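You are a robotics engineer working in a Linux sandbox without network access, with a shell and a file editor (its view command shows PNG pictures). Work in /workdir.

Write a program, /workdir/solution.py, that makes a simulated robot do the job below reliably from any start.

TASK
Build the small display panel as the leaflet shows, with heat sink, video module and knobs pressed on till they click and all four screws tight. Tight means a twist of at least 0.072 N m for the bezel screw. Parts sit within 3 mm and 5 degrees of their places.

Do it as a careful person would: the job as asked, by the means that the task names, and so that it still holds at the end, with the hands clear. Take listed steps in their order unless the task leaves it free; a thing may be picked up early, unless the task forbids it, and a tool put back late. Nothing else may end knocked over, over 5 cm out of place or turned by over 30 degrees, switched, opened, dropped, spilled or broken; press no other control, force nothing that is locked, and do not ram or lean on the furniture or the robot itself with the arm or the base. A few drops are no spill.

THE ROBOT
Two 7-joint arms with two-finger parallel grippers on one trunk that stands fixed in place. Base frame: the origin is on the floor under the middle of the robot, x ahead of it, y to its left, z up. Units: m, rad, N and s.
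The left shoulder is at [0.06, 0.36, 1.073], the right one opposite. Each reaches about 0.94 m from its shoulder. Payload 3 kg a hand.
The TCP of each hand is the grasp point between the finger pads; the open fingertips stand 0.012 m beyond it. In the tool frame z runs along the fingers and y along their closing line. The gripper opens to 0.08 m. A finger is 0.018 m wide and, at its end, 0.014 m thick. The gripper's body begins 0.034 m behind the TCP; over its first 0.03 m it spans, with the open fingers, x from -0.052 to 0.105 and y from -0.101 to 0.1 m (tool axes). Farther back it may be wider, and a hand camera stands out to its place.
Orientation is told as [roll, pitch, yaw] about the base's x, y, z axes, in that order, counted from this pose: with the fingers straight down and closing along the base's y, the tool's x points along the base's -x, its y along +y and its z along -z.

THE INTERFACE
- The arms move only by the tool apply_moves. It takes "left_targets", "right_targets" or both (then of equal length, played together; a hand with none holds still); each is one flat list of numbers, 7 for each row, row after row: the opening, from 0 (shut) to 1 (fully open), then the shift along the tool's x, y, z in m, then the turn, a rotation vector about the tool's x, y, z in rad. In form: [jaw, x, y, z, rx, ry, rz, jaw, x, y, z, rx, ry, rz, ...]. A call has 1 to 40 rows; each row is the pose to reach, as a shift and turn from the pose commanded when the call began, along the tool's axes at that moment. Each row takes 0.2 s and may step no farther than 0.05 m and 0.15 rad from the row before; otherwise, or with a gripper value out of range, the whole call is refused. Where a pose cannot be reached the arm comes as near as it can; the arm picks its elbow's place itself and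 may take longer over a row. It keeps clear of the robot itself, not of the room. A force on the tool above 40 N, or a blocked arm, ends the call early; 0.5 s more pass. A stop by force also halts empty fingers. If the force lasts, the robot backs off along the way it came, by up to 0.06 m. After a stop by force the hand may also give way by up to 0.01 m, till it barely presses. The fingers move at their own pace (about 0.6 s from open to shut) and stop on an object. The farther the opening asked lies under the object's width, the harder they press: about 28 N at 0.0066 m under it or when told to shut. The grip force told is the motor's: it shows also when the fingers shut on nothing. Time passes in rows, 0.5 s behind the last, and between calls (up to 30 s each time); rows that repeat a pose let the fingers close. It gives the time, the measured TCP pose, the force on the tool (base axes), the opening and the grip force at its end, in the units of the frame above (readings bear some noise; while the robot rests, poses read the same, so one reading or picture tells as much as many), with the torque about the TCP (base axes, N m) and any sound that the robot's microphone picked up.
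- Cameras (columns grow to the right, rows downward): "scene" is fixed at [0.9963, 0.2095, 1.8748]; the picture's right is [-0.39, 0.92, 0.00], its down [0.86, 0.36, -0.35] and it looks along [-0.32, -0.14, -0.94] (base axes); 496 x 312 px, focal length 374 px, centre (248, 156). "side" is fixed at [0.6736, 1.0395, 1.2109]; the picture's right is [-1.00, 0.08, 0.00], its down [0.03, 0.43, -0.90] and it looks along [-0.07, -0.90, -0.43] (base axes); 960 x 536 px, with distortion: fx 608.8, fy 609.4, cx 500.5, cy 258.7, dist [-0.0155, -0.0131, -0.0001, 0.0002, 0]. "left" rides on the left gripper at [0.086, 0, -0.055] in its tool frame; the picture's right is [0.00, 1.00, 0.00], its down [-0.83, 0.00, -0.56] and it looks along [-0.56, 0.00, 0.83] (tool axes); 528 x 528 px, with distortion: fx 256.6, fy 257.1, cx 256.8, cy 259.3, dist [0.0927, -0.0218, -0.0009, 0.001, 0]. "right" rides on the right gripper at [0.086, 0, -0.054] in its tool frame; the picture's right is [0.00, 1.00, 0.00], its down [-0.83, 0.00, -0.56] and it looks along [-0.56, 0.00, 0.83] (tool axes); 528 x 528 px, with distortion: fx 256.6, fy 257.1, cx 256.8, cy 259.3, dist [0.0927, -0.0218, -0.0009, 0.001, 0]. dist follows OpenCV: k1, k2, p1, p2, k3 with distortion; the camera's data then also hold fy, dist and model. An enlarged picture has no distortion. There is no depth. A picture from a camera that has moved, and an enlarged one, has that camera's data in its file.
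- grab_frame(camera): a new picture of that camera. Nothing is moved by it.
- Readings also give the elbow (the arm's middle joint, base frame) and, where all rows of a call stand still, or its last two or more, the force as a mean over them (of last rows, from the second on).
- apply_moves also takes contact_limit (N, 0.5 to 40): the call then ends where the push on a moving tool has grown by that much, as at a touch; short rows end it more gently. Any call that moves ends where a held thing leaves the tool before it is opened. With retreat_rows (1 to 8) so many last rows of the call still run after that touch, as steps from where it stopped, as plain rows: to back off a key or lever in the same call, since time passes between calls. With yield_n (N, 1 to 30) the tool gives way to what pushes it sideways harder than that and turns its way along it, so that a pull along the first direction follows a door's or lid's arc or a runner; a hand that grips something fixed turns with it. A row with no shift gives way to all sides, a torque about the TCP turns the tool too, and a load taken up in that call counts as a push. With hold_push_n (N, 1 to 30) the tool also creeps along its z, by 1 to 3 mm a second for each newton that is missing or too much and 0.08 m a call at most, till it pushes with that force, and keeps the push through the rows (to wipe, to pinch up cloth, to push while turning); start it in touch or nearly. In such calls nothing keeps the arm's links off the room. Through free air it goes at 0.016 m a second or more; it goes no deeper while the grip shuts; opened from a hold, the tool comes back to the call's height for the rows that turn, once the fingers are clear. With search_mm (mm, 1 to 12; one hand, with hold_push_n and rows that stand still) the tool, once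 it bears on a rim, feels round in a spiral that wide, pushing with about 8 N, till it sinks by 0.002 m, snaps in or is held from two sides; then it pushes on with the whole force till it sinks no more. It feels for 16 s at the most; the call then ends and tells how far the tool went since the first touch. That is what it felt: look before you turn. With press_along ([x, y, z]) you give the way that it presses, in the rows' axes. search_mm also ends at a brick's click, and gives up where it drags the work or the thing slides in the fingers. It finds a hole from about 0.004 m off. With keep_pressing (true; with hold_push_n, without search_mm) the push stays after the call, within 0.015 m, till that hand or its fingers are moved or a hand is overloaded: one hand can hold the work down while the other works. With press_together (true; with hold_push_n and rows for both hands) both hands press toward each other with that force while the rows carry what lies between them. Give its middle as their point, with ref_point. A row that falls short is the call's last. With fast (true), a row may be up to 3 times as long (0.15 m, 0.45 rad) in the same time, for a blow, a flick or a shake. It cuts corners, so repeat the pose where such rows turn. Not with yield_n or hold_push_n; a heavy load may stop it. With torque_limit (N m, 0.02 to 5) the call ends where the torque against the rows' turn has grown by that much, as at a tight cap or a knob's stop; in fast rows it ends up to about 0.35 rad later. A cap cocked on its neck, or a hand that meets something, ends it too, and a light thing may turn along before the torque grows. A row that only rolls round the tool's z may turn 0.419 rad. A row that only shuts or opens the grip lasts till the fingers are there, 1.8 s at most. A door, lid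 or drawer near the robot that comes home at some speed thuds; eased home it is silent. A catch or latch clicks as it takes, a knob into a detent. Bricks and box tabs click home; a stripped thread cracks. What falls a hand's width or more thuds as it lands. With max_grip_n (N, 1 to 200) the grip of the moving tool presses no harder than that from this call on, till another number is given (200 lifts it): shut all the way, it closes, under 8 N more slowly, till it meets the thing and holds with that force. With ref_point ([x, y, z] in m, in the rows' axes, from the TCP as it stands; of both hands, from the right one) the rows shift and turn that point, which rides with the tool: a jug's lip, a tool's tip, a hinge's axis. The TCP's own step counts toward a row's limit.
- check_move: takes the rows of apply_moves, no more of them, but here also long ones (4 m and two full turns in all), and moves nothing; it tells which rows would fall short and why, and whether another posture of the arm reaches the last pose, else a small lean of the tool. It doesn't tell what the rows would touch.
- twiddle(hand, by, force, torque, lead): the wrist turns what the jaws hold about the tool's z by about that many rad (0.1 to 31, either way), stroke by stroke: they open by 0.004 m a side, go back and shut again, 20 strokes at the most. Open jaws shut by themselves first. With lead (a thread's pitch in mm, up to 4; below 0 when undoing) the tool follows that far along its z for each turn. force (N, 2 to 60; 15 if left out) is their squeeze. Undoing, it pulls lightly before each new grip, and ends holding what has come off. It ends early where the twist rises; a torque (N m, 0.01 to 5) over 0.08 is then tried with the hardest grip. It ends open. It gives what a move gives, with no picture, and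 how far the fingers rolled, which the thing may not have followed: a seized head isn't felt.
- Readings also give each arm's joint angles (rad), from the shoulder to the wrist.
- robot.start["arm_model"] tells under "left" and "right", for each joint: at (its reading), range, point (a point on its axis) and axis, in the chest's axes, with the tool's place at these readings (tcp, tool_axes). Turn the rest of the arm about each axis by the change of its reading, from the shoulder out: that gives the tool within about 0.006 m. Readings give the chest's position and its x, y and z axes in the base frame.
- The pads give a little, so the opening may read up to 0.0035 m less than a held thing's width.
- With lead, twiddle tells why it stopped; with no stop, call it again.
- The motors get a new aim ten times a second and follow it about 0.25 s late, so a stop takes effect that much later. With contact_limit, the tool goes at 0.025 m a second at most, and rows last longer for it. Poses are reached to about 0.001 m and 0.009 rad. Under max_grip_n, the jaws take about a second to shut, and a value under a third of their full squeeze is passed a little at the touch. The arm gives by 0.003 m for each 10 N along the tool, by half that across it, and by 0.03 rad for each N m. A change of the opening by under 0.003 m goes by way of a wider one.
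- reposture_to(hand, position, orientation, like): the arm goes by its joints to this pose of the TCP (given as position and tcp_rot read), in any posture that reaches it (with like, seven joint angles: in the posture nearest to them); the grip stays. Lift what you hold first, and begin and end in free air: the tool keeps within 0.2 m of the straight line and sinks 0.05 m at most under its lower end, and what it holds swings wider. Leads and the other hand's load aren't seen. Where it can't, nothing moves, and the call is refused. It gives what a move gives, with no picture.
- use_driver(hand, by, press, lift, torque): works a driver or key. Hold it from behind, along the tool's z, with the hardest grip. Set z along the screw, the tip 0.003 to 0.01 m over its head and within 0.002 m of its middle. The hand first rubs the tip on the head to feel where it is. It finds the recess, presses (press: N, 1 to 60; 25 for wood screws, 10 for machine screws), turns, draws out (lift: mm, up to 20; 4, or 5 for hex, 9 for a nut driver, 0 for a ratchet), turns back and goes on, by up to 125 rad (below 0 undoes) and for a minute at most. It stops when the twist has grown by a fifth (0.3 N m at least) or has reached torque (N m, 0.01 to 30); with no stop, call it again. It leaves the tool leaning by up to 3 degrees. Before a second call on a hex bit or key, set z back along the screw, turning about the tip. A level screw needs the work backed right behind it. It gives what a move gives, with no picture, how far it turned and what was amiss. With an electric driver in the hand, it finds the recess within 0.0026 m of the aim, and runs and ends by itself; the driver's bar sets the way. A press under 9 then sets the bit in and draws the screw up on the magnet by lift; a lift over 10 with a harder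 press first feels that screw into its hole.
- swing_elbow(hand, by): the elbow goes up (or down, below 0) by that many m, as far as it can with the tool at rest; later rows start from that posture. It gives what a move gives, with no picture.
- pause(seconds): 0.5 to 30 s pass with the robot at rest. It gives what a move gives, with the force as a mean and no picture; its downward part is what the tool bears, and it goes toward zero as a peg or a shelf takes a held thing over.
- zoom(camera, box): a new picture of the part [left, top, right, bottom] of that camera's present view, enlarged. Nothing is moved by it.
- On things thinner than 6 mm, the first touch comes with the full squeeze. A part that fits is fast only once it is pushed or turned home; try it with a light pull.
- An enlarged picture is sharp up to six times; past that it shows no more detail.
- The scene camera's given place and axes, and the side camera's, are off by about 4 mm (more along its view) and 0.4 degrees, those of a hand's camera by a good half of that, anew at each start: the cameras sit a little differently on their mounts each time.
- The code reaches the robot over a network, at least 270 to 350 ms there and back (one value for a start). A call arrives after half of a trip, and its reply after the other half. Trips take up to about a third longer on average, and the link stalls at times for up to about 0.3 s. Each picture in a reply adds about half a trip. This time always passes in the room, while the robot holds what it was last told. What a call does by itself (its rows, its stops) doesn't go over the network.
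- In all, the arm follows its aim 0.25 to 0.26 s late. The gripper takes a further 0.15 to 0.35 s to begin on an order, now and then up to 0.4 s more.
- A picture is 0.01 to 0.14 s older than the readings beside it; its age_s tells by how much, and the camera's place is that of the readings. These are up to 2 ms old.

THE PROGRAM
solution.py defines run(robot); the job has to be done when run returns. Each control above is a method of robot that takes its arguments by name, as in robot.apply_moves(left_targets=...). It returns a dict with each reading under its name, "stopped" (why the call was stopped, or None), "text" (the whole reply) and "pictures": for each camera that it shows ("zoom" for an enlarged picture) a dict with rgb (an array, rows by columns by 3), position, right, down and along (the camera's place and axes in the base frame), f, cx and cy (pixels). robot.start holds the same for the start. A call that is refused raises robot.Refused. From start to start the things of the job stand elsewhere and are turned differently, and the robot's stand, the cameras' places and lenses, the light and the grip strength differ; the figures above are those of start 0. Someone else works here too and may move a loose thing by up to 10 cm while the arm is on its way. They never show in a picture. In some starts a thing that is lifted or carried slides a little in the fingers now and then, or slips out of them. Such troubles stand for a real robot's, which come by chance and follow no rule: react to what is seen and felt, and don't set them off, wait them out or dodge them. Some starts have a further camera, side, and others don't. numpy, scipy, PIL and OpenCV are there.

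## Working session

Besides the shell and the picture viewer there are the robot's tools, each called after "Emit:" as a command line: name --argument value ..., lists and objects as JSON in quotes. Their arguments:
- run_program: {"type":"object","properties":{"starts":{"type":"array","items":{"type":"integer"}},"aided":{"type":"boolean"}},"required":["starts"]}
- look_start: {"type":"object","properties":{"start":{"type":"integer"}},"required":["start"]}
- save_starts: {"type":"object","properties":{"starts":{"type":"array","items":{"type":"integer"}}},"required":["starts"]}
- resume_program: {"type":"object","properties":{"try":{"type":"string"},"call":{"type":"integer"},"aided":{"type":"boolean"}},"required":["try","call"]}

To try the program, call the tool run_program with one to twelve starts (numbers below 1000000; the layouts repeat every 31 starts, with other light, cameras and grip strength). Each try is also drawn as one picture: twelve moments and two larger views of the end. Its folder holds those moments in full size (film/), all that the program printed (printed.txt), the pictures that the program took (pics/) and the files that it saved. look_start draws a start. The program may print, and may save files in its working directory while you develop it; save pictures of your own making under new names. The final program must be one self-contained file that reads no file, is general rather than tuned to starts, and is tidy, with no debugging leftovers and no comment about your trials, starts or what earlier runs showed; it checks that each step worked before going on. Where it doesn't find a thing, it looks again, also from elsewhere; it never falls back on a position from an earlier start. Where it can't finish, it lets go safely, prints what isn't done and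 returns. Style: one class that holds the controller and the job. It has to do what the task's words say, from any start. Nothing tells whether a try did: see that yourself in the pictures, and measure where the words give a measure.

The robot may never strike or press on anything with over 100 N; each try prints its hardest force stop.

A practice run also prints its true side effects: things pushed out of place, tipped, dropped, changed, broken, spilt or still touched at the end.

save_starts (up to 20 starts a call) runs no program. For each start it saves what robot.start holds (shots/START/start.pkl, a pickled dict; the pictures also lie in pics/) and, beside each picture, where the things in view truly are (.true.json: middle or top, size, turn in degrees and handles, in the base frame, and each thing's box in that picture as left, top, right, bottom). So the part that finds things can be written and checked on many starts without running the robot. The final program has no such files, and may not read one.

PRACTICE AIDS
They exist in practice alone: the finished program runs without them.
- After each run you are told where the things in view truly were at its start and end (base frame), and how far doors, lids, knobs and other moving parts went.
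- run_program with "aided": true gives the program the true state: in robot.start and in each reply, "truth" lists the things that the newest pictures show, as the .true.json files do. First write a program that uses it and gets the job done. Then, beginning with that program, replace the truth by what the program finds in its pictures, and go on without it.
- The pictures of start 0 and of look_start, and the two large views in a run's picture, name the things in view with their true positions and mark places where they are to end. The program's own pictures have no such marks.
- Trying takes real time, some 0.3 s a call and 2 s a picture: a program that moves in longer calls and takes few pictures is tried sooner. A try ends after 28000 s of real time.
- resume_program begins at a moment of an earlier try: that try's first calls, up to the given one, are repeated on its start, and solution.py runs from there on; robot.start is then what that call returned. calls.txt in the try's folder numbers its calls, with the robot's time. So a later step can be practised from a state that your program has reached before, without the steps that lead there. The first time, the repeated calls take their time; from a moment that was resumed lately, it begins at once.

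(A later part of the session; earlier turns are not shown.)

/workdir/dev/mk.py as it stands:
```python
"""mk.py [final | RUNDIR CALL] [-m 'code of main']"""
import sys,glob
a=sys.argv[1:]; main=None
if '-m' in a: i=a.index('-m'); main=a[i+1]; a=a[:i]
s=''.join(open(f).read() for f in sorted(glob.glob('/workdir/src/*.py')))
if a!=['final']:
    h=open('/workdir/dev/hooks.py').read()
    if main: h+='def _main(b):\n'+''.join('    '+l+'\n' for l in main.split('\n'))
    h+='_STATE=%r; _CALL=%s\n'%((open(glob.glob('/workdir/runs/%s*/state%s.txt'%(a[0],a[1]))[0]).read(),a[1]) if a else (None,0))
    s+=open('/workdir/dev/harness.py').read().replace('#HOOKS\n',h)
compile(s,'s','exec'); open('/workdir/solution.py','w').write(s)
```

```bash
cd /workdir; python3 dev/mk.py; cd dev; python3 dry2.py 4 5 6 7 9 11 16 19
```

```text
4 sink [865. -38. 746.] tilt 0 [898, 867] [('housing', np.float64(44.4)), ('nest', np.float64(14.9)), ('leaflet', np.float64(69.6))] pickable False
5 screw [ 735. -148.  743.] tilt 83 [845, 707] [('housing', np.float64(57.6)), ('nest', np.float64(2.8)), ('tray', np.float64(23.4)), ('screwdriver', np.float64(64.9))] pickable False
6 knob [895.  85. 749.] tilt 0 [879, 946] [('nest', np.float64(47.5)), ('leaflet', np.float64(37.8))] pickable False
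7 knob [850. -99. 749.] tilt 0 [914, 832] [('housing', np.float64(49.9)), ('nest', np.float64(9.8)), ('holder', np.float64(38.6)), ('tray', np.float64(59.5)), ('screwdriver', np.float64(25.7)), ('bezel', np.float64(61.5))] pickable False
9 screw [ 755. -106.  748.] tilt 0 [837, 740] [('housing', np.float64(47.7)), ('nest', np.float64(18.3)), ('holder', np.float64(24.9)), ('bezel', np.float64(61.5))] pickable False
11 screw [852. -86. 748.] tilt 0 [909, 838] [('nest', np.float64(44.7)), ('holder', np.float64(47.3))] pickable False
16 knob [867.  68. 749.] tilt 0 [858, 913] [('housing', np.float64(49.2)), ('nest', np.float64(19.7)), ('bezel', np.float64(61.2))] pickable False
19 screw [789.  63. 748.] tilt 0 [787, 843] [('housing', np.float64(31.0)), ('nest', np.float64(1.5)), ('display', np.float64(67.3)), ('bezel', np.float64(49.2))] pickable False
```

View /workdir/pics/m.png

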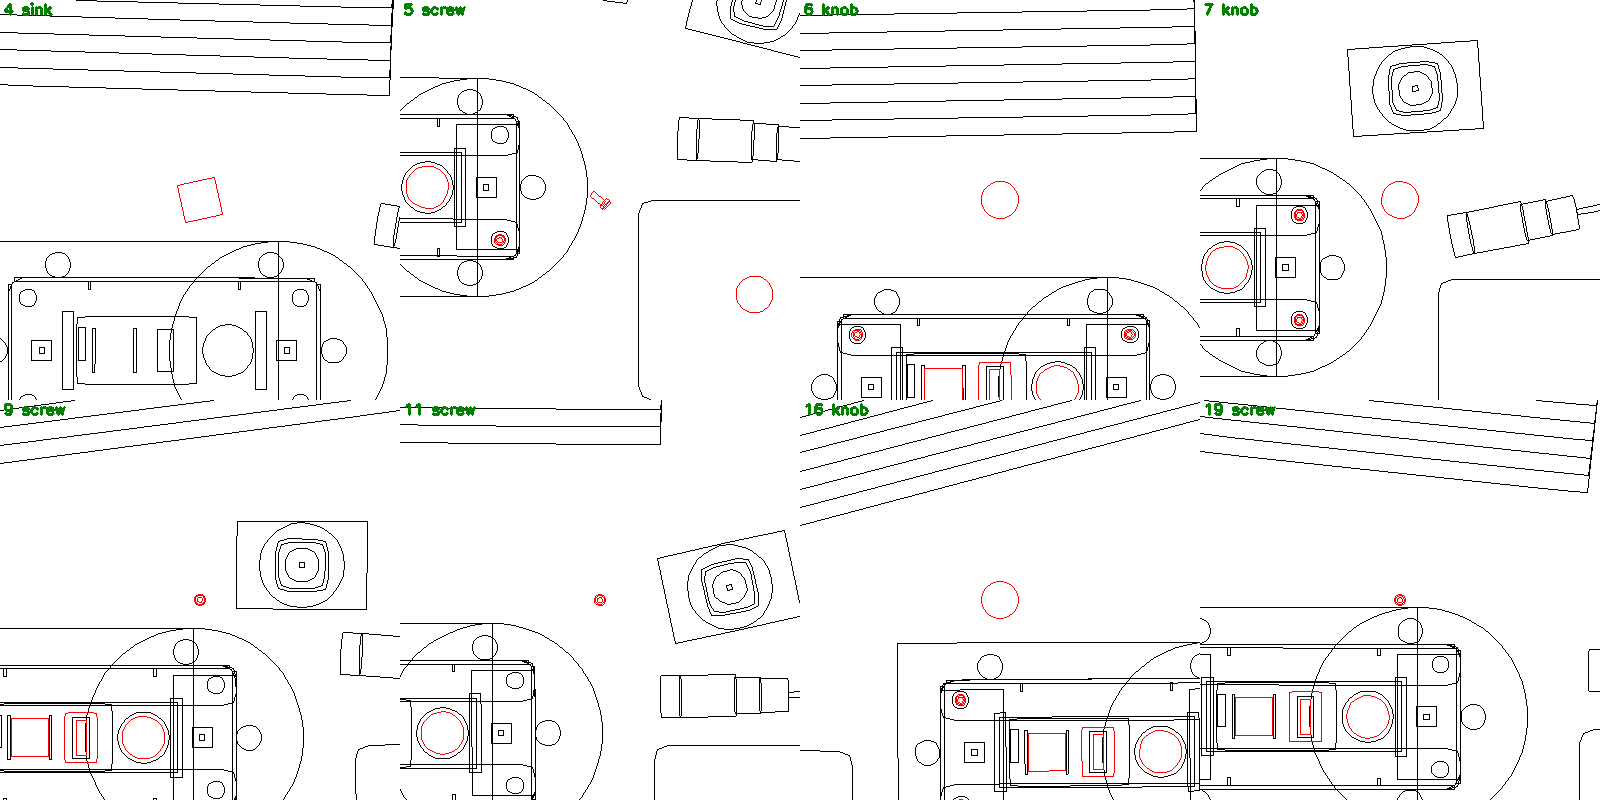

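Emit:
run_program --starts '[1,2,3,8]' --aided true

```text
start 1: the program ran to its end; ended at 812 s after 537 calls; force stops 0; side effects: none; picture: runs/031_start1/film.png
truly, at the start (base frame, m): main board middle [0.597, 0.409, 0.758], turned -89.0 degrees; round speaker middle [0.674, -0.082, 0.747], turned -19.0 degrees; display module middle [0.677, 0.41, 0.758], turned -89.0 degrees; panel bezel middle [0.818, 0.398, 0.762], turned -100.0 degrees; heat sink middle [0.607, 0.062, 0.746], turned 113.0 degrees; video module middle [0.639, -0.442, 0.747], turned 77.0 degrees; bezel screw middle [0.541, -0.187, 0.748], turned 76.0 degrees; bezel screw middle [0.65, 0.045, 0.748], turned -165.0 degrees; bezel screw middle [0.549, -0.007, 0.748], turned 162.0 degrees; bezel screw middle [0.678, -0.379, 0.748], turned -24.0 degrees; control knob middle [0.604, -0.222, 0.76], turned -43.0 degrees; control knob middle [0.614, -0.043, 0.749], turned 24.0 degrees; display rest middle [0.637, 0.409, 0.746], turned -89.0 degrees; small parts board middle [0.655, -0.24, 0.745], turned -90.0 degrees; electric cross screwdriver middle [0.92, -0.207, 0.899], turned -82.0 degrees; bezel rest middle [0.818, 0.398, 0.749], turned -100.0 degrees
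truly, at the end (base frame, m): main board middle [0.746, 0.112, 0.768], turned -90.0 degrees; round speaker middle [0.674, -0.082, 0.747], turned -19.0 degrees; display module middle [0.677, 0.41, 0.758], turned -89.0 degrees; panel bezel middle [0.818, 0.398, 0.762], turned -100.0 degrees; heat sink middle [0.746, 0.13, 0.774], turned 180.0 degrees; video module middle [0.678, -0.153, 0.758], turned -105.0 degrees; bezel screw middle [0.541, -0.187, 0.748], turned 76.0 degrees; bezel screw middle [0.65, 0.045, 0.748], turned -165.0 degrees; bezel screw middle [0.549, -0.007, 0.748], turned 162.0 degrees; bezel screw middle [0.678, -0.379, 0.748], turned -24.0 degrees; control knob middle [0.604, -0.222, 0.76], turned -43.0 degrees; control knob middle [0.614, -0.043, 0.749], turned 24.0 degrees; display rest middle [0.637, 0.409, 0.746], turned -89.0 degrees; small parts board middle [0.655, -0.24, 0.745], turned -90.0 degrees
truly, parts that move: way bar (green end pushed in: it drives in; red: o slides from -5 (shut) to 5 (open) mm: 5 at the start, 5 to 5 on the way, 5 at the end; electric cross screwdriver shaft turns from 0 (shut) to 360 (open) degrees: 0 at the start, 0 to 0 on the way, 0 at the end
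159 Setback: the video has moved
163 Setback: the video is not where it was
178 Setback: the video slipped out of the fingers
292 Setback: no loose video is to be seen
348 Setback: no loose video is to be seen
409 Setback: no loose video is to be seen
470 Setback: no loose video is to be seen
535 Setback: no loose video is to be seen
537 Not done: fit video 1, fit speaker 1, fit display 1, fit bezel 1, fit screw 1, fit screw 2, fit screw 3, fit screw 4, tighten screw 1, tighten screw 2, tighten screw 3, tighten screw 4, put the driver back, fit knob 1, fit knob 2
537 END pictures 178 real 761 cpu 107

start 2: the program ran to its end; ended at 972 s after 572 calls; force stops 0; side effects: none; picture: runs/031_start2/film.png
truly, at the start (base frame, m): main board middle [0.56, 0.25, 0.758], turned -96.0 degrees; round speaker middle [0.511, -0.254, 0.747], turned 87.0 degrees; display module middle [0.639, 0.242, 0.758], turned -96.0 degrees; panel bezel middle [0.803, 0.295, 0.762], turned -100.0 degrees; heat sink middle [0.577, -0.22, 0.746], turned -115.0 degrees; video module middle [0.512, -0.546, 0.747], turned -161.0 degrees; bezel screw middle [0.52, -0.069, 0.748], turned 70.0 degrees; bezel screw middle [0.536, -0.148, 0.748], turned 48.0 degrees; bezel screw middle [0.592, -0.093, 0.748], turned 96.0 degrees; bezel screw middle [0.481, -0.385, 0.748], turned 177.0 degrees; control knob middle [0.666, -0.299, 0.76], turned -18.0 degrees; control knob middle [0.716, -0.531, 0.749], turned -173.0 degrees; display rest middle [0.599, 0.246, 0.746], turned -96.0 degrees; bezel rest middle [0.803, 0.295, 0.749], turned -100.0 degrees; small parts board middle [0.605, -0.39, 0.745], turned -90.0 degrees; electric cross screwdriver middle [0.831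, -0.341, 0.899], turned -75.0 degrees
truly, at the end (base frame, m): main board middle [0.695, -0.038, 0.768], turned -90.0 degrees; round speaker middle [0.695, -0.111, 0.765], turned 83.0 degrees; display module middle [0.695, -0.06, 0.789], turned -90.0 degrees; panel bezel middle [0.695, -0.06, 0.797], turned -90.0 degrees; heat sink middle [0.695, -0.02, 0.774], turned -90.0 degrees; video module middle [0.695, -0.061, 0.772], turned -90.0 degrees; bezel screw middle [0.653, 0.05, 0.797], turned -14.0 degrees; bezel screw middle [0.736, -0.169, 0.797], turned -16.0 degrees; bezel screw middle [0.652, -0.168, 0.797], turned 77.0 degrees; bezel screw middle [0.737, 0.049, 0.797], turned 147.0 degrees; control knob middle [0.695, 0.038, 0.811], turned 5.0 degrees; control knob middle [0.694, -0.158, 0.811], turned -148.0 degrees; small parts board middle [0.605, -0.39, 0.745], turned -90.0 degrees; display rest middle [0.599, 0.246, 0.746], turned -96.0 degrees; electric cross screwdriver middle [0.832, -0.339, 0.899], turned -74.0 degrees
truly, parts that move: way bar (green end pushed in: it drives in; red: o slides from -5 (shut) to 5 (open) mm: 5 at the start, 5 to 5 on the way, 5 at the end; electric cross screwdriver shaft turns from 0 (shut) to 360 (open) degrees: 0 at the start, -7965.8 to 0 on the way, -7965.8 at the end
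572 The panel is built.
572 END pictures 145 real 1114 cpu 76

start 3: the program ran to its end; ended at 467 s after 426 calls; force stops 0; side effects: dp speaker is still touched; picture: runs/031_start3/film.png
truly, at the start (base frame, m): main board middle [0.613, 0.341, 0.758], turned -90.0 degrees; round speaker middle [0.595, -0.355, 0.758], turned 18.0 degrees; display module middle [0.693, 0.342, 0.758], turned -90.0 degrees; panel bezel middle [0.82, 0.359, 0.762], turned -84.0 degrees; heat sink middle [0.571, 0.026, 0.746], turned -56.0 degrees; video module middle [0.552, -0.17, 0.747], turned -40.0 degrees; bezel screw middle [0.616, 0.017, 0.748], turned 72.0 degrees; bezel screw middle [0.567, -0.024, 0.748], turned 70.0 degrees; bezel screw middle [0.748, -0.463, 0.748], turned -149.0 degrees; bezel screw middle [0.775, -0.477, 0.748], turned 172.0 degrees; control knob middle [0.661, -0.314, 0.76], turned -80.0 degrees; control knob middle [0.666, -0.129, 0.749], turned 167.0 degrees; display rest middle [0.653, 0.341, 0.746], turned -90.0 degrees; small parts board middle [0.655, -0.29, 0.745], turned -90.0 degrees; bezel rest middle [0.82, 0.359, 0.749], turned -84.0 degrees; cross screwdriver middle [0.799, -0.268, 0.755], turned -97.0 degrees
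truly, at the end (base frame, m): main board middle [0.746, 0.063, 0.768], turned -90.0 degrees; round speaker middle [0.725, -0.06, 1.057], turned 45.0 degrees; display module middle [0.693, 0.342, 0.758], turned -90.0 degrees; panel bezel middle [0.82, 0.359, 0.762], turned -84.0 degrees; heat sink middle [0.746, 0.081, 0.774], turned -90.0 degrees; video module middle [0.746, 0.04, 0.772], turned -90.0 degrees; bezel screw middle [0.616, 0.017, 0.748], turned 72.0 degrees; bezel screw middle [0.567, -0.024, 0.748], turned 70.0 degrees; bezel screw middle [0.748, -0.463, 0.748], turned -149.0 degrees; bezel screw middle [0.775, -0.477, 0.748], turned 172.0 degrees; control knob middle [0.661, -0.314, 0.76], turned -80.0 degrees; control knob middle [0.666, -0.129, 0.749], turned 167.0 degrees; panel housing middle [0.745, 0.04, 0.784], turned -90.0 degrees; electric cross screwdriver middle [0.901, -0.296, 0.899], turned -74.0 degrees; way bar (green end pushed in: it drives in; red: o middle [0.897, -0.298, 0.848], slid to 0.005 (shut -0.005, open 0.005); cross screwdriver middle [0.799, -0.268, 0.755], turned -97.0 degrees
truly, parts that move: way bar (green end pushed in: it drives in; red: o slides from -5 (shut) to 5 (open) mm: 5 at the start, 5 to 5 on the way, 5 at the end; electric cross screwdriver shaft turns from 0 (shut) to 360 (open) degrees: 0 at the start, 0 to 0 on the way, 0 at the end
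216 Setback: the right hand did not arrive
237 Setback: the right hand has no clear way
258 Setback: the right hand has no clear way
279 Setback: the right hand has no clear way
300 Setback: the right hand has no clear way
321 Setback: the right hand has no clear way
342 Setback: the right hand has no clear way
363 Setback: the right hand has no clear way
384 Setback: the right hand has no clear way
405 Setback: the right hand has no clear way
426 Setback: the right hand has no clear way
426 Not done: fit speaker 1, fit display 1, fit bezel 1, fit screw 1, fit screw 2, fit screw 3, fit screw 4, tighten screw 1, tighten screw 2, tighten screw 3, tighten screw 4, put the driver back, fit knob 1, fit knob 2, clear the hands
426 END pictures 53 real 493 cpu 51

start 8: the program ran to its end; ended at 1107 s after 606 calls; force stops 0; side effects: none; picture: runs/031_start8/film.png
truly, at the start (base frame, m): main board middle [0.543, 0.364, 0.758], turned -92.0 degrees; round speaker middle [0.495, -0.298, 0.747], turned 13.0 degrees; display module middle [0.623, 0.361, 0.758], turned -92.0 degrees; panel bezel middle [0.745, 0.331, 0.762], turned -92.0 degrees; heat sink middle [0.571, -0.104, 0.746], turned -25.0 degrees; video module middle [0.788, -0.128, 0.747], turned 157.0 degrees; bezel screw middle [0.59, 0.025, 0.748], turned 109.0 degrees; bezel screw middle [0.535, 0.008, 0.748], turned 61.0 degrees; bezel screw middle [0.499, -0.077, 0.748], turned 174.0 degrees; bezel screw middle [0.734, -0.463, 0.748], turned 33.0 degrees; control knob middle [0.639, -0.437, 0.749], turned -48.0 degrees; control knob middle [0.518, -0.132, 0.749], turned -180.0 degrees; electric cross screwdriver middle [0.814, -0.308, 0.899], turned -83.0 degrees;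 display rest middle [0.583, 0.362, 0.746], turned -92.0 degrees; way bar (green end pushed in: it drives in; red: o middle [0.809, -0.308, 0.848], slid to 0.005 (shut -0.005, open 0.005); small parts board middle [0.6, -0.281, 0.745], turned -87.0 degrees
truly, at the end (base frame, m): main board middle [0.696, 0.063, 0.768], turned -90.0 degrees; round speaker middle [0.695, -0.01, 0.765], turned 65.0 degrees; display module middle [0.696, 0.041, 0.789], turned -90.0 degrees; panel bezel middle [0.696, 0.041, 0.797], turned -90.0 degrees; heat sink middle [0.696, 0.081, 0.774], turned 0.0 degrees; video module middle [0.696, 0.04, 0.772], turned 89.0 degrees; bezel screw middle [0.653, -0.068, 0.797], turned -8.0 degrees; bezel screw middle [0.737, -0.068, 0.797], turned -12.0 degrees; bezel screw middle [0.653, 0.15, 0.797], turned 102.0 degrees; bezel screw middle [0.737, 0.15, 0.797], turned -55.0 degrees; control knob middle [0.695, -0.057, 0.811], turned -4.0 degrees; control knob middle [0.695, 0.139, 0.811], turned -142.0 degrees; display rest middle [0.583, 0.362, 0.746], turned -92.0 degrees; small parts board middle [0.6, -0.281, 0.745], turned -87.0 degrees; electric cross screwdriver middle [0.814, -0.308, 0.899], turned -81.0 degrees
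truly, parts that move: way bar (green end pushed in: it drives in; red: o slides from -5 (shut) to 5 (open) mm: 5 at the start, 5 to 5 on the way, 5 at the end; electric cross screwdriver shaft turns from 0 (shut) to 360 (open) degrees: 0 at the start, -8003.2 to 0 on the way, -8003.2 at the end
164 Setback: the video has moved
168 Setback: the video is not where it was
337 Setback: the screw has moved
606 The panel is built.
606 END pictures 155 real 1260 cpu 89
```

```bash
cd /workdir; cut -c1-200 runs/031_start2/log.txt
```

```text
  34   57 find_housing ('(695.3 -60.2 754.0 y-90.0 t0.0)', '[1.94 1.95 -0.88|-0.3 0.1 0.9]', '[-1.11 1.91 4.79|-0.7 0.2 -1.1]', 'saved 34') 
  64   98 find_large ('leaflet', 'q0.96 e6.7', '(1029.6 -9.8 740.0 y-82.5 t0.0)') 
  64   98 find_large ('holder', 'q0.88 e6.9', '(831.9 -340.4 740.0 y105.5 t0.0)') 
  64   98 find_large ('tray', 'q0.67 e4.1', '(609.2 -390.1 740.0 y90.1 t0.0)') 
  64   98 find_large ('screwdriver', 'q0.61 e2.8', '(737.6 -437.8 747.8 y91.1 t87.0)') 
  64   98 find_large ('rest', 'q0.91 e7.1', '(599.3 245.6 740.0 y84.3 t0.0)') 
  64   98 find_large ('board', 'q0.96 e7.2', '(559.6 249.7 753.0 y-95.6 t0.0)') 
  64   98 find_large ('display', 'q0.96 e9.2', '(639.2 241.8 753.0 y84.3 t0.0)') 
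  64   98 find_large ('bezel', 'q0.90 e10.8', '(802.7 295.3 759.0 y80.3 t0.0)') 
  65   98 identify video q0.99 e5.6 (511.8 -546.1 740.1 y18.7 t0.5) 
  68  119 identify knob q0.93 e4.4 (715.7 -530.8 739.3 y-4.3 t1.3) 
  71  123 identify screw q0.86 e4.7 (481.0 -385.0 741.4 y1.5 t0.2) 
  74  127 identify knob q0.67 e2.0 (668.7 -299.1 745.5 y-1.1 t4.5) 
  77  131 identify speaker q0.95 e5.4 (511.6 -254.3 741.2 y8.0 t0.7) 
  78  131 identify sink q0.96 e7.3 (577.3 -219.8 740.0 y65.0 t0.4) 
  81  135 identify screw q0.86 e4.8 (536.2 -148.7 741.5 y7.0 t0.5) 
  84  138 identify screw q0.87 e4.9 (592.3 -93.2 741.3 y3.4 t0.3) 
  85  138 identify screw q0.95 e5.7 (520.7 -69.8 740.9 y6.0 t0.4) 
  85  138 survey ([], 'saved 85') cpu 23
  93  150 look board left q0.97 e10.3 rel (-310.0 -135.4 -0.9 y-5.7 t0.6) T-err [-0.2 -0.3  0.1] tilt 0 foot 753 
  93  150 plan left w54 cost 0.0 grip 0 pick [  0.2   0.6 -38.2] 
  97  154    .mv left 4 z 763.3 F [-0.2 -0.6  0.6] w 61.0   
  98  160 close_on w 53.0 hover q0.97 e7.3 off [-0.11 -0.77 0.50|0.1 -0.1 0.0] 
 103  168 has_slid board True q0.94 e6.8 [-0.13 0.01 -0.51|-3.1 -0.7 -0.4] T-err [-0.  -1.3 -0.6] tilt 3 foot 802 at [  0.  -0. -13.] 
 106  172 has_slid board False q0.94 e6.8 [0.14 0.16 -0.09|-0.1 -0.0 -0.0] T-err [-0.6 -1.2 -0.7] tilt 1 foot 804 at [  1.   3. -13.] 
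 108  174    .mv left 3 z 772.7 F [-0.3  0.5  0.7] w 53.0  r26 touch 
 110  184 install ('board', '', 'saved 110') 
 116  190 look board left q0.90 e8.6 rel (-22.2 -0.0 8.9 y-0.0 t0.5) T-err [ 0.2 -0.1 -0.1] tilt 0 foot 763 
 117  190 gauge housing left q0.84 e5.8 (695.5 -60.3 754.0 y-89.9 t0.0) 
 117  190 install ('board', '=========', 'saved 117') 
 126  206 look sink right q0.84 e7.9 rel (159.1 -117.9 -14.5 y155.0 t0.4) T-err [ 0.8  0.5 -0. ] tilt 0 foot 740 
 126  206 plan right w30 cost 0.0 grip 0 pick [-0.2 -0.3  4.9] 
 130  212    .mv right 4 z 757.3 F [ 0.3 -0.2  0.1] w 37.5   
 131  218 close_on w 29.1 hover q0.99 e7.4 off [-0.36 0.21 -0.88|-0.1 0.1 -0.0] 
 135  224 has_slid sink False q0.94 e6.7 [-0.14 -0.37 -0.46|-0.6 0.1 -0.0] T-err [ 0.2  0.5 -0.4] tilt 1 foot 785 at [-0.  0. 17.] 
 136  224 gauge board right q0.95 e6.2 (695.7 -58.7 754.0 y-90.0 t0.0) 
 138  226    .mv right 3 z 784.7 F [ 0.7 -0.9  1.1] w 29.1 snap  
 139  229    .mv right 12 z 784.6 F [-5.9 -3.9 12. ] w 29.1   
 141  236 install ('sink', '', 'saved 141') 
 147  242 look sink right q0.99 e10.5 rel (-39.5 0.7 13.1 y179.7 t0.4) T-err [ 0.4 -0.1 -0.3] tilt 0 foot 767 
 148  242 gauge housing right q0.97 e5.7 (696.1 -59.3 754.0 y-90.0 t0.0) 
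 148  242 plan left w30 cost 0.0 grip 0 pick [ -0.4  -0.1 -14.5] 
 155  257    .mv left 3 z 792.6 F [ 0.  -0.1  0. ] w 0.0  r9 touch 
 156  260    .mv left 8.399999999999999 z 792.5 F [-2.5  2.   8.9] w 0.0   
 157  264 press_home True 
 157  264 install ('sink', '=========', 'saved 157') 
 165  275 look video right q0.89 e5.8 rel (486.6 -183.7 -13.4 y108.8 t0.6) T-err [0.4 0.2 0.6] tilt 0 foot 740 
 165  275 plan right w40 cost 0.0 grip 0 pick [-0.3  0.5 -3.9] 
 169  281    .mv right 4 z 759.0 F [-0.5 -0.4  0.3] w 47.3   
 170  286 close_on w 38.8 hover q0.99 e5.6 off [0.53 0.16 0.47|0.2 -0.1 0.2] 
 175  294 has_slid video False q0.98 e5.3 [-0.46 -0.75 0.33|0.2 -1.5 0.4] T-err [0.4 0.6 0.6] tilt 0 foot 783 at [-0.  0. 20.] 
 176  294 gauge board right q0.77 e3.9 (696.6 -58.4 754.0 y-90.0 t0.0) 
 178  297    .mv right 3 z 784.5 F [-0.7 -1.2  0.5] w 38.8 snap r8 touch 
 179  299    .mv right 9 z 784.2 F [-5.2 -6.9  9. ] w 38.8   
 181  306 install ('video', '', 'saved 181') 
 187  312 look video right q0.99 e7.9 rel (1.8 -0.3 11.9 y-179.8 t0.8) T-err [ 0.3 -0.2  0.9] tilt 0 foot 765 
 188  312 gauge housing right q0.92 e6.3 (696.2 -59.6 754.0 y-90.0 t0.0) 
 188  312 plan right w40 cost 0.0 grip 0 pick [ 0.5  0.7 20. ] 
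 192  320    .mv right 3 z 792.0 F [0.6 0.3 0.4] w 0.2  r8 touch 
 193  323    .mv right 6.3 z 791.9 F [-3.4 -0.6  5.7] w 0.2   
 194  327 press_home True 
 194  327 install ('video', '=========', 'saved 194') 
 200  334 look speaker right q0.72 e4.4 rel (194.8 -184.5 -14.4 y91.8 t0.3) T-err [ 0.6 -0.3  0.2] tilt 0 foot 740 
 200  334 plan right w34 cost 0.0 grip 0 pick [ 0.2 -0.2 18.6] 
 204  339    .mv right 4 z 760.7 F [-0.3  0.   0.1] w 41.3   
 205  345 close_on w 32.2 hover q0.98 e5.6 off [-0.87 1.41 1.44|0.1 -0.0 0.2] 
 209  351 has_slid speaker False q0.94 e4.9 [0.14 -0.34 0.02|-0.5 0.5 -2.0] T-err [-0.1  0.2 -0.2] tilt 1 foot 777 at [-0. -0.  9.] 
 210  351 gauge board right q0.51 e0.8 (696.2 -59.6 754.0 y-90.0 t0.0) 
 212  353    .mv right 3 z 784.4 F [-0.6 -1.2  0.6] w 32.2  r4 touch 
 213  355    .mv right 8 3 z 778.9 F [ 0.6 -0.6 -0.4] w 32.2  r8 sank 
 215  365 install ('speaker', '', 'saved 215') 
 221  371 look speaker right q0.93 e5.5 rel (52.5 -0.8 3.8 y96.4 t0.2) T-err [ 0.4 -0.1  0.3] tilt 0 foot 758 
 222  371 gauge housing right q0.92 e5.6 (695.4 -60.5 754.0 y-90.0 t0.0) 
 222  371 install ('speaker', '=========', 'saved 222') 
 230  384 look display left q0.91 e9.2 rel (-302.2 -56.2 -1.4 y174.4 t0.4) T-err [ 0.4 -0.3 -0.7] tilt 0 foot 753 
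 230  384 plan left w56 cost 0.0 grip 0 pick [  0.2   0.3 -39.1] 
 234  387    .mv left 4 z 766.8 F [-0.2 -0.2  0. ] w 63.3   
 235  393 close_on w 55.5 hover q0.95 e6.9 off [1.20 -0.88 -0.05|0.0 0.3 -0.0] 
 239  400 has_slid display False q0.94 e6.8 [-0.18 0.17 -0.26|-0.6 -0.2 0.0] T-err [ 0.  -1.  -0.9] tilt 0 foot 805 at [ -0.   0. -11.] 
 241  402    .mv left 3 z 797.8 F [-0.6  0.6  0.8] w 55.5  r9 touch 
 243  408 install ('display', '', 'saved 243') 
 249  414 look display left q0.87 e8.3 rel (-0.1 0.2 29.7 y180.0 t0.3) T-err [ 0.6 -0.4 -0.7] tilt 0 foot 784 
 250  414 gauge housing left q0.94 e6.6 (695.2 -60.9 754.0 y-90.0 t0.0) 
 250  414 install ('display', '=========', 'saved 250') 
 256  424 look bezel left q0.92 e11.0 rel (-356.2 107.6 4.9 y170.4 t0.1) T-err [-0.1  0.3 -0.1] tilt 0 foot 759 
 256  424 plan left w33 cost 0.0 grip 0 pick [  0.    0.1 -49.9] 
 260  431    .mv left 4 z 772.6 F [-0.4  0.1  0. ] w 40.0   
 261  436 close_on w 33.3 hover q0.92 e7.5 off [-0.19 0.97 1.34|-0.1 -0.1 0.2] 
 266  446 has_slid bezel False q0.89 e6.3 [0.50 -0.29 -0.47|-0.3 0.4 -0.0] T-err [ 0.2 -0.6 -0.4] tilt 0 foot 830 at [  0.  -0. -10.] 
 268  448    .mv left 3 z 807.9 F [ 0.3 -0.3 -1.6] w 33.3  r22 touch 
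 270  457 install ('bezel', '', 'saved 270') 
 276  463 look bezel left q0.94 e11.3 rel (-0.4 0.2 40.2 y-179.7 t0.5) T-err [ 0.4 -0.5  0.2] tilt 0 foot 794 
 277  463 gauge bezel left q0.93 e7.8 (695.3 -60.4 754.0 y-89.7 t0.0) 
 277  463 install ('bezel', '=========', 'saved 277') 
 286  481 look screw right q0.73 e4.7 rel (32.0 -103.3 -13.2 y81.8 t0.1) T-err [0.1 0.2 0.7] tilt 0 foot 740 
 286  481 plan right w9 cost 0.0 grip 0 pick [  0.1  -0.1 -64.6] 
 290  484    .mv right 4 z 761.9 F [-0.1 -0.1 -0.6] w 16.4   
 291  490 close_on w 8.0 hover q0.82 e4.4 off [0.36 0.52 -0.40|0.1 -0.1 -0.2] 
 296  497 has_slid screw False q0.92 e5.2 [-0.53 -0.67 0.43|1.6 -0.0 6.6] T-err [ 0.2 -0.1  0.9] tilt 2 foot 813 at [-0.  0. -2.] 
 297  497 gauge bezel right q0.46 e0.8 (695.3 -60.4 754.0 y-89.7 t0.0) 
 299  500    .mv right 3 z 822.8 F [-0.4  0.1 -0.2] w 8.0  r3 touch 
 300  501    .mv right 8 3 z 815.1 F [-0.1  1.6  0.4] w 7.9  r8 sank 
 302  507 install ('screw', '', 'saved 302') 
 308  513 look screw right q0.81 e5.5 rel (109.2 -41.5 39.1 y147.4 t1.7) T-err [ 0.2  0.5 -0. ] tilt 0 foot 793 
 309  513 gauge bezel right q0.93 e7.9 (695.4 -59.4 754.0 y-89.3 t0.0) 
 309  513 install ('screw', '=========', 'saved 309') 
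 313  519 look screw right q0.83 e6.3 rel (86.3 -160.1 -14.4 y95.2 t1.2) T-err [ 0.3  0.6 -0.6] tilt 0 foot 740 
 313  519 plan right w9 cost 0.0 grip 0 pick [-1.2 -0.2 -3.2] 
 317  523    .mv right 4 z 760.3 F [0.1 0.1 0.4] w 15.8   
 318  528 close_on w 8.0 hover q0.82 e4.4 off [0.75 -0.05 -0.46|0.3 -0.1 -0.1] 
 322  535 has_slid screw False q0.92 e5.1 [0.17 -0.72 0.03|1.0 -1.1 5.1] T-err [ 0.3  0.6 -0.1] tilt 1 foot 814 at [-0.  0. 15.] 
 323  535 gauge bezel right q0.47 e1.0 (695.4 -59.4 754.0 y-89.3 t0.0) 
 325  538    .mv right 3 z 813.7 F [-2.6 -2.2 -0.3] w 8.0  r10 touch 
 327  544 install ('screw', '', 'saved 327') 
 333  550 look screw right q0.78 e5.1 rel (109.5 41.3 39.6 y165.9 t0.8) T-err [ 0.1 -0.4  0.5] tilt 0 foot 793 
 334  550 gauge bezel right q0.81 e4.8 (695.5 -59.9 754.0 y-89.4 t0.0) 
 334  550 install ('screw', '=========', 'saved 334') 
 340  559 look screw right q0.80 e5.6 rel (7.5 -175.0 -13.8 y97.2 t0.2) T-err [ 0.5 -0.2  0.1] tilt 0 foot 740 
 340  559 plan right w9 cost 0.0 grip 0 pick [-0.2 -0.1  5.5] 
 344  563    .mv right 4 z 761.9 F [-0.2 -0.3  0.7] w 16.0   
 345  569 close_on w 7.8 hover q0.79 e4.0 off [-0.41 -0.56 0.25|0.2 0.3 0.1] 
 349  574 has_slid screw False q0.79 e3.8 [-0.07 -0.40 -0.00|-0.9 -0.2 -1.7] T-err [-0.4  0.4  0.4] tilt 1 foot 814 at [ 0. -0. -4.] 
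 350  574 gauge bezel right q0.99 e5.4 (696.1 -59.6 754.0 y-89.4 t0.0) 
 352  577    .mv right 3 z 815.0 F [-0.5  0.  -0.8] w 7.8  r9 touch 
 354  583 install ('screw', '', 'saved 354') 
 360  589 look screw right q0.89 e6.7 rel (-110.0 -41.5 39.2 y82.6 t1.5) T-err [0.6 0.8 0.1] tilt 0 foot 793 
 361  589 gauge bezel right q0.96 e4.6 (695.9 -59.6 754.0 y-90.0 t0.0) 
 361  589 install ('screw', '=========', 'saved 361') 
 367  599 look screw right q0.78 e5.3 rel (325.2 -214.6 -14.0 y90.7 t0.4) T-err [ 0.4  0.1 -0.1] tilt 0 foot 740 
 367  599 plan right w9 cost 0.0 grip 0 pick [ 0.  -0.4  4.1] 
 371  604    .mv right 4 z 761.4 F [0.2 0.7 0.4] w 15.6   
 372  609 close_on w 7.8 hover q0.89 e5.0 off [0.44 -0.12 -0.05|-0.1 -0.2 0.0] 
 377  617 has_slid screw False q0.85 e4.4 [-0.05 -0.45 0.51|-0.7 0.1 -22.5] T-err [0.  1.2 0.3] tilt 1 foot 814 at [-1. -0. 14.] 
 378  617 gauge bezel right q0.90 e4.5 (695.8 -59.5 754.0 y-90.2 t0.0) 
 380  621    .mv right 3 z 814.4 F [-2.3  0.9 -1.8] w 7.8  r8 touch 
 382  626 install ('screw', '', 'saved 382') 
 388  632 look screw right q0.89 e6.6 rel (-109.3 42.2 39.1 y173.8 t1.5) T-err [ 0.2  0.6 -0. ] tilt 0 foot 793 
 389  632 gauge bezel right q0.86 e5.0 (694.6 -59.6 754.0 y-89.9 t0.0) 
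 389  632 install ('screw', '=========', 'saved 389') 
 395  644 look driver right q0.89 e6.9 rel (281.3 136.7 -8.5 y105.5 t0.3) T-err [  0.4   0.2 -43.6] tilt 0 foot 832 
 395  644 plan right w42 cost 0.0 grip 40 pick [ 10.8 -38.8 -30.8] 
 399  649    .mv right 4 z 950.5 F [ 0.1  0.5 -0.3] w 62.5   
 400  655 close_on w 42.1 hover q0.91 e5.2 off [0.24 1.86 0.75|-0.1 -0.0 0.2] 
 405  664 has_slid driver True q0.97 e4.6 [0.22 2.11 -0.74|-0.5 0.4 0.4] T-err [  0.3   0.3 -42.7] tilt 1 foot 904 at [ 25. -32. -25.] 
 408  668 has_slid driver False q0.97 e4.5 [0.16 -0.30 0.00|-0.1 0.0 -0.2] T-err [  0.3   0.2 -42.4] tilt 0 foot 904 at [ 24. -32. -25.] 
 414  678 sight q0.68 e3.1 [-0.04 -0.67 -0.00|-0.0 -0.0 -14.1] lean 0 screw (109.8 -41.9 38.6 y150.0 t1.4) T-err [-0.1 -0.2 -0.5] tilt 0 foot 793 
 416  680    .mv right 2.5 z 1012.0 F [-1.1  0.6 -2.2] w 42.1  r6 touch 
 416  682 set_bit [ 0.4 -0.2  1.1] 
 417  682    .mv right 12 0.15 z 1007.6 F [-0.5  1.5 -0.2] w 42.1  r26 torque 
 419  690 tighten (True, 'q0.83 e4.0', '(109.7 -42.0 34.5 y86.5 t0.2)', 'T-err [-0.1 -0.3 -0.6] tilt 0 foot 789', '=========', 'saved 419') 
 425  702 has_slid driver True q0.94 e4.3 [1.40 -1.40 -1.26|0.1 0.6 -0.4] T-err [  0.7   0.1 -43. ] tilt 0 foot 904 at [ 23. -33. -25.] 
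 428  706 has_slid driver False q0.95 e4.3 [0.58 0.11 -0.49|0.5 0.2 0.6] T-err [  1.6   0.4 -43.2] tilt 0 foot 904 at [ 24. -33. -25.] 
 435  717 sight q0.89 e5.1 [-0.35 -0.85 0.00|0.0 -0.0 1.2] lean 0 screw (110.7 42.0 38.5 y166.2 t1.6) T-err [-0.1 -1.  -0.7] tilt 0 foot 793 
 437  720    .mv right 2.5 z 1011.3 F [ 0.   0.9 -1.4] w 42.1  r7 touch 
 437  722 set_bit [-0.   0.1  1.5] 
 438  722    .mv right 12 0.15 z 1007.4 F [-0.7 -0.3  0.3] w 42.1  r26 torque 
 440  729 tighten (True, 'q0.76 e3.3', '(110.8 41.8 34.5 y87.2 t0.3)', 'T-err [-0.4 -0.3 -0.6] tilt 0 foot 789', '=========', 'saved 440') 
 447  743 has_slid driver True q0.95 e4.4 [0.89 -0.11 -1.13|0.6 0.2 0.8] T-err [  0.9   0.3 -42.5] tilt 0 foot 903 at [ 33. -24. -25.] 
 450  747 has_slid driver False q0.95 e4.3 [0.06 -0.00 -0.08|-0.5 0.2 -0.6] T-err [  0.4  -0.  -42.5] tilt 0 foot 903 at [ 34. -23. -24.] 
 456  756 sight q0.87 e5.2 [0.27 0.46 -0.00|-0.0 -0.0 4.6] lean 0 screw (-108.6 -40.5 38.9 y81.0 t1.4) T-err [-0.1 -0.2 -0.2] tilt 0 foot 793 
 458  758    .mv right 2.5 z 1011.6 F [ 0.1  0.8 -3.1] w 42.1  r9 touch 
 458  761 set_bit [ 0.2 -0.3  1.3] 
 459  761    .mv right 12 0.15 z 1007.3 F [-0.1  0.5 -1.4] w 42.1  r27 torque 
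 461  769 tighten (True, 'q0.85 e4.3', '(-108.7 -40.4 36.2 y92.0 t0.5)', 'T-err [0.1 0.1 1.1] tilt 0 foot 789', '=========', 'saved 461') 
 467  780 has_slid driver False q0.97 e4.5 [0.75 -0.16 -0.98|-0.5 0.5 -0.7] T-err [  0.8   0.1 -43.2] tilt 0 foot 904 at [ 33. -25. -24.] 
 473  790 sight q0.85 e5.0 [-0.22 -0.62 -0.00|0.0 0.0 -8.6] lean 0 screw (-107.4 43.3 38.8 y171.6 t0.9) T-err [-0.3  0.  -0.3] tilt 0 foot 793 
 475  792    .mv right 2.5 z 1011.3 F [-0.4 -0.2 -2.5] w 42.1  r7 touch 
 475  794 set_bit [-0.   0.2  1.6] 
 476  794    .mv right 12 0.15 z 1007.2 F [0.6 0.6 0.3] w 42.1  r27 torque 
 478  802 tighten (True, 'q0.82 e3.9', '(-107.6 43.0 34.8 y91.0 t0.7)', 'T-err [ 0.3  0.2 -0.4] tilt 0 foot 789', '=========', 'saved 478') 
 485  818 has_slid driver False q0.93 e4.2 [0.88 -0.12 -0.78|-0.1 0.5 -0.1] T-err [  0.7   0.4 -43.2] tilt 0 foot 908 at [ 11. -40. -30.] 
 487  820    .mv right 3 z 968.6 F [-0.2  0.2 -2.5] w 42.1   
 488  829    .mv right 3 z 950.4 F [-0.2 -0.4 -2.1] w 42.1  r18 touch 
 490  837 stow_driver (False, 'saved 490') 
 496  844 look driver right q0.97 e8.1 rel (282.3 137.1 -8.1 y106.2 t0.7) T-err [  0.2  -1.2 -43.2] tilt 1 foot 832 
 496  844 stow_driver (True, 'saved 496') 
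 502  853 look knob right q0.92 e5.4 rel (239.8 -28.8 -4.2 y81.4 t0.8) T-err [ 0.4 -0.3 -1.2] tilt 0 foot 751 
 502  853 plan right w30 cost 0.0 grip 0 pick [-0.5  0.6  0.8] 
 506  856    .mv right 4 z 769.4 F [-0.5 -0.1 -1.1] w 36.8   
 507  862 close_on w 28.3 hover q0.94 e4.4 off [-0.81 0.02 0.37|0.1 -0.2 0.2] 
 511  868 has_slid knob False q0.87 e3.8 [-0.21 -0.28 -0.27|-0.1 -1.1 5.1] T-err [ 0.2  0.3 -1.7] tilt 1 foot 829 at [-0.  0. -2.] 
 512  868 gauge bezel right q0.98 e5.9 (695.4 -60.3 754.0 y-89.9 t0.0) 
 514  871    .mv right 3 z 831.1 F [-1.   0.2 -0.5] w 28.3  r5 touch 
 515  873    .mv right 10 z 820.9 F [-7.5 -1.9 10.3] w 28.3 snap  
 517  879 install ('knob', '', 'saved 517') 
 523  885 look knob right q0.88 e5.6 rel (-98.0 0.9 47.3 y170.2 t0.6) T-err [ 0.1 -0.3 -0.7] tilt 0 foot 802 
 524  885 gauge bezel right q0.87 e5.3 (695.1 -60.6 754.0 y-90.1 t0.0) 
 524  885 plan left w30 cost 0.0 grip 0 pick [-0.6 -0.   2.2] 
 531  900    .mv left 3 z 833.0 F [ 0.4 -0.4  0.1] w 0.0  r8 touch 
 532  902    .mv left 7.0 z 832.9 F [-2.3  0.9  5.9] w 0.0   
 533  906 press_home True 
 533  906 install ('knob', '=========', 'saved 533') 
 541  918 look knob right q0.90 e5.3 rel (470.3 21.5 -15.5 y81.0 t0.3) T-err [ 0.1  0.1 -1.5] tilt 0 foot 740 
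 541  918 plan right w30 cost 0.0 grip 0 pick [0.1 0.3 5.5] 
 545  922    .mv right 4 z 757.9 F [ 0.6 -0.1 -1. ] w 37.7   
 546  927 close_on w 28.9 hover q0.96 e4.6 off [0.71 0.53 0.31|-0.2 0.3 0.2] 
 550  933 has_slid knob False q0.87 e3.6 [0.04 -0.60 -0.26|-0.1 -1.1 -10.7] T-err [-0.2  0.1 -1.5] tilt 1 foot 829 at [ 0.  0. -3.] 
 551  933 gauge bezel right q0.74 e4.6 (695.9 -58.2 754.0 y-90.0 t0.0) 
 553  936    .mv right 3 z 832.4 F [ 0.1 -0.9  1. ] w 28.7  r6 touch 
 554  938    .mv right 10 z 832.1 F [-1.8 -0.8 11.8] w 28.7   
 555  940    .mv right 10 3 z 820.5 F [ 1.6 -1.  -0.8] w 28.7 snap r8 sank 
 557  948 install ('knob', '', 'saved 557') 
 563  954 look knob right q0.85 e5.2 rel (99.3 -0.7 47.0 y86.1 t0.7) T-err [ 1.1 -0.3 -1. ] tilt 0 foot 802 
 564  954 gauge bezel right q0.77 e5.4 (695.4 -58.9 754.0 y-90.0 t0.0) 
 564  954 plan right w30 cost 0.0 grip 0 pick [-0.5 -0.5 -6.6] 
 568  961    .mv right 3 z 832.7 F [ 0.7 -0.6  0.9] w 0.0  r7 touch 
 569  963    .mv right 7.0 z 832.7 F [-0.3  0.6  6.5] w 0.0   
 570  968 press_home True 
 570  968 install ('knob', '=========', 'saved 570') 
 570  968 recover saved 570 
 572  971 PRINT The panel is built.
 572  971 PRINT END pictures 145 real 1114 cpu 76
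```

```bash
cd /workdir; awk '$1>=64 && $1<=90 || $1>=150 && $1<=300' runs/031_start1/log.txt | cut -c1-170 | grep -v 'identify nothing' | head -60; echo; awk '$1>=195 && $1<=222' runs/031_start3/log.txt | cut -c1-230; sed -n 212,218p runs/031_start3/calls.txt | cut -c1-300
```

```text
  66  122 identify screw q0.84 e4.4 (676.6 -379.0 741.6 y-5.9 t0.3) 
  72  129 identify knob q0.71 e2.2 (605.7 -218.5 743.3 y5.0 t5.3) 
  73  129 identify screw q0.93 e5.4 (540.3 -187.2 740.8 y-3.4 t0.2) 
  76  136 identify speaker q0.98 e5.6 (673.2 -83.3 742.0 y2.3 t0.2) 
  77  136 identify knob q0.95 e4.6 (613.7 -44.1 739.5 y7.4 t0.7) 
  80  141 identify screw q0.86 e4.8 (549.0 -8.3 741.1 y3.7 t0.4) 
  83  144 identify sink q0.96 e7.3 (606.8 62.9 738.5 y23.4 t0.7) 
  84  144 identify screw q0.89 e5.1 (649.3 44.1 740.8 y2.6 t0.3) 
  84  144 survey ([], 'saved 84') cpu 27
 156  269 look video right q0.98 e7.7 rel (533.0 -107.2 -14.3 y166.4 t1.2) T-err [-0.6 -0.3 -0.3] tilt 0 foot 740 
 156  269 plan right w40 cost 2.2 grip 15 pick [13.4 -3.4 39.8] 
 159  276 !! install the video has moved
 159  276 PRINT Setback: the video has moved
 159  276 recover saved 159 
 163  279 !! look the video is not where it was
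 163  279 !! install the video is not where it was
 163  279 PRINT Setback: the video is not where it was
 163  279 recover saved 163 
 165  279 hunt video [ 638.4 -442.3  746.7] -> video (578.0 -407.2 740.3 y77.1 t1.0) 
 169  286 look video right q0.99 e7.9 rel (497.6 -167.7 -14.2 y166.8 t0.5) T-err [-1.   0.  -0.2] tilt 0 foot 740 
 169  286 plan right w40 cost 2.2 grip 15 pick [15.  -3.2 37.3] 
 173  292    .mv right 4 z 759.1 F [ 0.2  0.2 -0.4] w 47.0   
 174  298 close_on w 39.1 hover q0.98 e5.5 off [0.10 -0.24 0.58|-0.1 -0.1 -0.1] 
 178  304    .mv right z 843.1 F [ 0.   1.4 -0.4] w 0.0 thud r7 the held thing left the tool 
 178  306 !! install the video slipped out of the fingers
 178  306 PRINT Setback: the video slipped out of the fingers
 178  306 recover saved 178 
 241  410 hunt video [730.8  52.9 830.7] -> screw (649.3 44.1 740.8 y2.6 t0.3) cpu 25
 292  474 survey (['video'], 'saved 292') cpu 7
 292  474 !! install no loose video is to be seen
 292  474 PRINT Setback: no loose video is to be seen
 292  474 recover saved 292 

 197  367 look speaker right q0.92 e6.6 rel (395.3 -151.6 -3.4 y91.3 t0.1) T-err [ 0.  -0.1  0.2] tilt 0 foot 751 
 197  367 plan right w34 cost 0.0 grip 0 pick [-0.1  0.1  1. ] 
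 201  371    .mv right 4 z 770.4 F [ 0.7 -0.2 -0.1] w 41.1   
 202  376 close_on w 32.8 hover q0.96 e5.4 off [-1.29 0.76 -0.56|0.0 0.1 -0.0] 
 204  378    .chk right hand would fall short: row 14, 15, (row 14: joint 1 at its end (1 is at the shoulder); short by 0.018 m and 0.017 rad; another posture of the arm reaches the last po
 205  378    .chk right hand would fall short: row 15, 16, (row 15: joint 1 at its end (1 is at the shoulder); short by 0.019 m and 0.017 rad; another posture of the arm reaches the last po
 206  378    .chk right hand would fall short: row 14, 15, (row 14: joint 1 at its end (1 is at the shoulder); short by 0.015 m and 0.017 rad; another posture of the arm reaches the last po
 207  378    .chk right hand would fall short: row 16, 17, (row 16: joint 1 at its end (1 is at the shoulder); short by 0.019 m and 0.017 rad; another posture of the arm reaches the last po
 208  378    .chk right hand would fall short: row 15, 16, (row 15: joint 1 at its end (1 is at the shoulder); short by 0.016 m and 0.017 rad; another posture of the arm reaches the last po
 209  378    .chk right hand would fall short: row 17, 18, (row 17: joint 1 at its end (1 is at the shoulder); short by 0.027 m and 0.035 rad; another posture of the arm reaches the last po
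 210  378    .chk right hand would fall short: row 16, 17, (row 16: joint 1 at its end (1 is at the shoulder); short by 0.013 m and 0.0 rad; another posture of the arm reaches the last pose
 211  378    .chk right hand would fall short: row 16, 17, (row 16: joint 1 at its end (1 is at the shoulder); short by 0.017 m and 0.017 rad; another posture of the arm reaches the last po
 212  378    .chk right hand would fall short: row 17, 18, (row 17: joint 1 at its end (1 is at the shoulder); short by 0.014 m and 0.0 rad; another posture of the arm reaches the last pose
 213  378    .chk right hand would fall short: row 17, 18, (row 17: joint 1 at its end (1 is at the shoulder); short by 0.024 m and 0.017 rad; another posture of the arm reaches the last po
 216  386    .mv right z 1073.8 F [-0.1  0.1  0. ] w 32.4   OUT
 216  388 !! install the right hand did not arrive
 216  388 PRINT Setback: the right hand did not arrive
 217  388    .chk right hand would fall short: row 7, 8, 9 (row 7: joint 1 at its end (1 is at the shoulder); short by 0.026 m and 0.035 rad; another posture of the arm reaches the last pos
 218  388    .chk right hand would fall short: row 7, 8, 9 (row 7: joint 1 at its end (1 is at the shoulder); short by 0.029 m and 0.035 rad; another posture of the arm reaches the last pos
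 219  388    .chk right hand would fall short: row 10, 11, (row 10: joint 1 at its end (1 is at the shoulder); short by 0.027 m and 0.035 rad; another posture of the arm reaches the last po
 220  388    .chk right hand would fall short: row 7, 8, 9 (row 7: joint 1 at its end (1 is at the shoulder); short by 0.035 m and 0.052 rad; another posture of the arm reaches the last pos
 221  388    .chk right hand would fall short: row 10, 11, (row 10: joint 1 at its end (1 is at the shoulder); short by 0.025 m and 0.035 rad; another posture of the arm reaches the last po
 222  388    .chk right hand would fall short: row 6, 7, 8 (row 6: joint 1 at its end (1 is at the shoulder); short by 0.017 m and 0.017 rad; another posture of the arm reaches the last pos
212 382.0 s check_move
213 382.3 s check_move
214 382.7 s check_move
215 386.4 s apply_moves
216 388.5 s apply_moves
217 388.9 s check_move
218 389.3 s check_move
```

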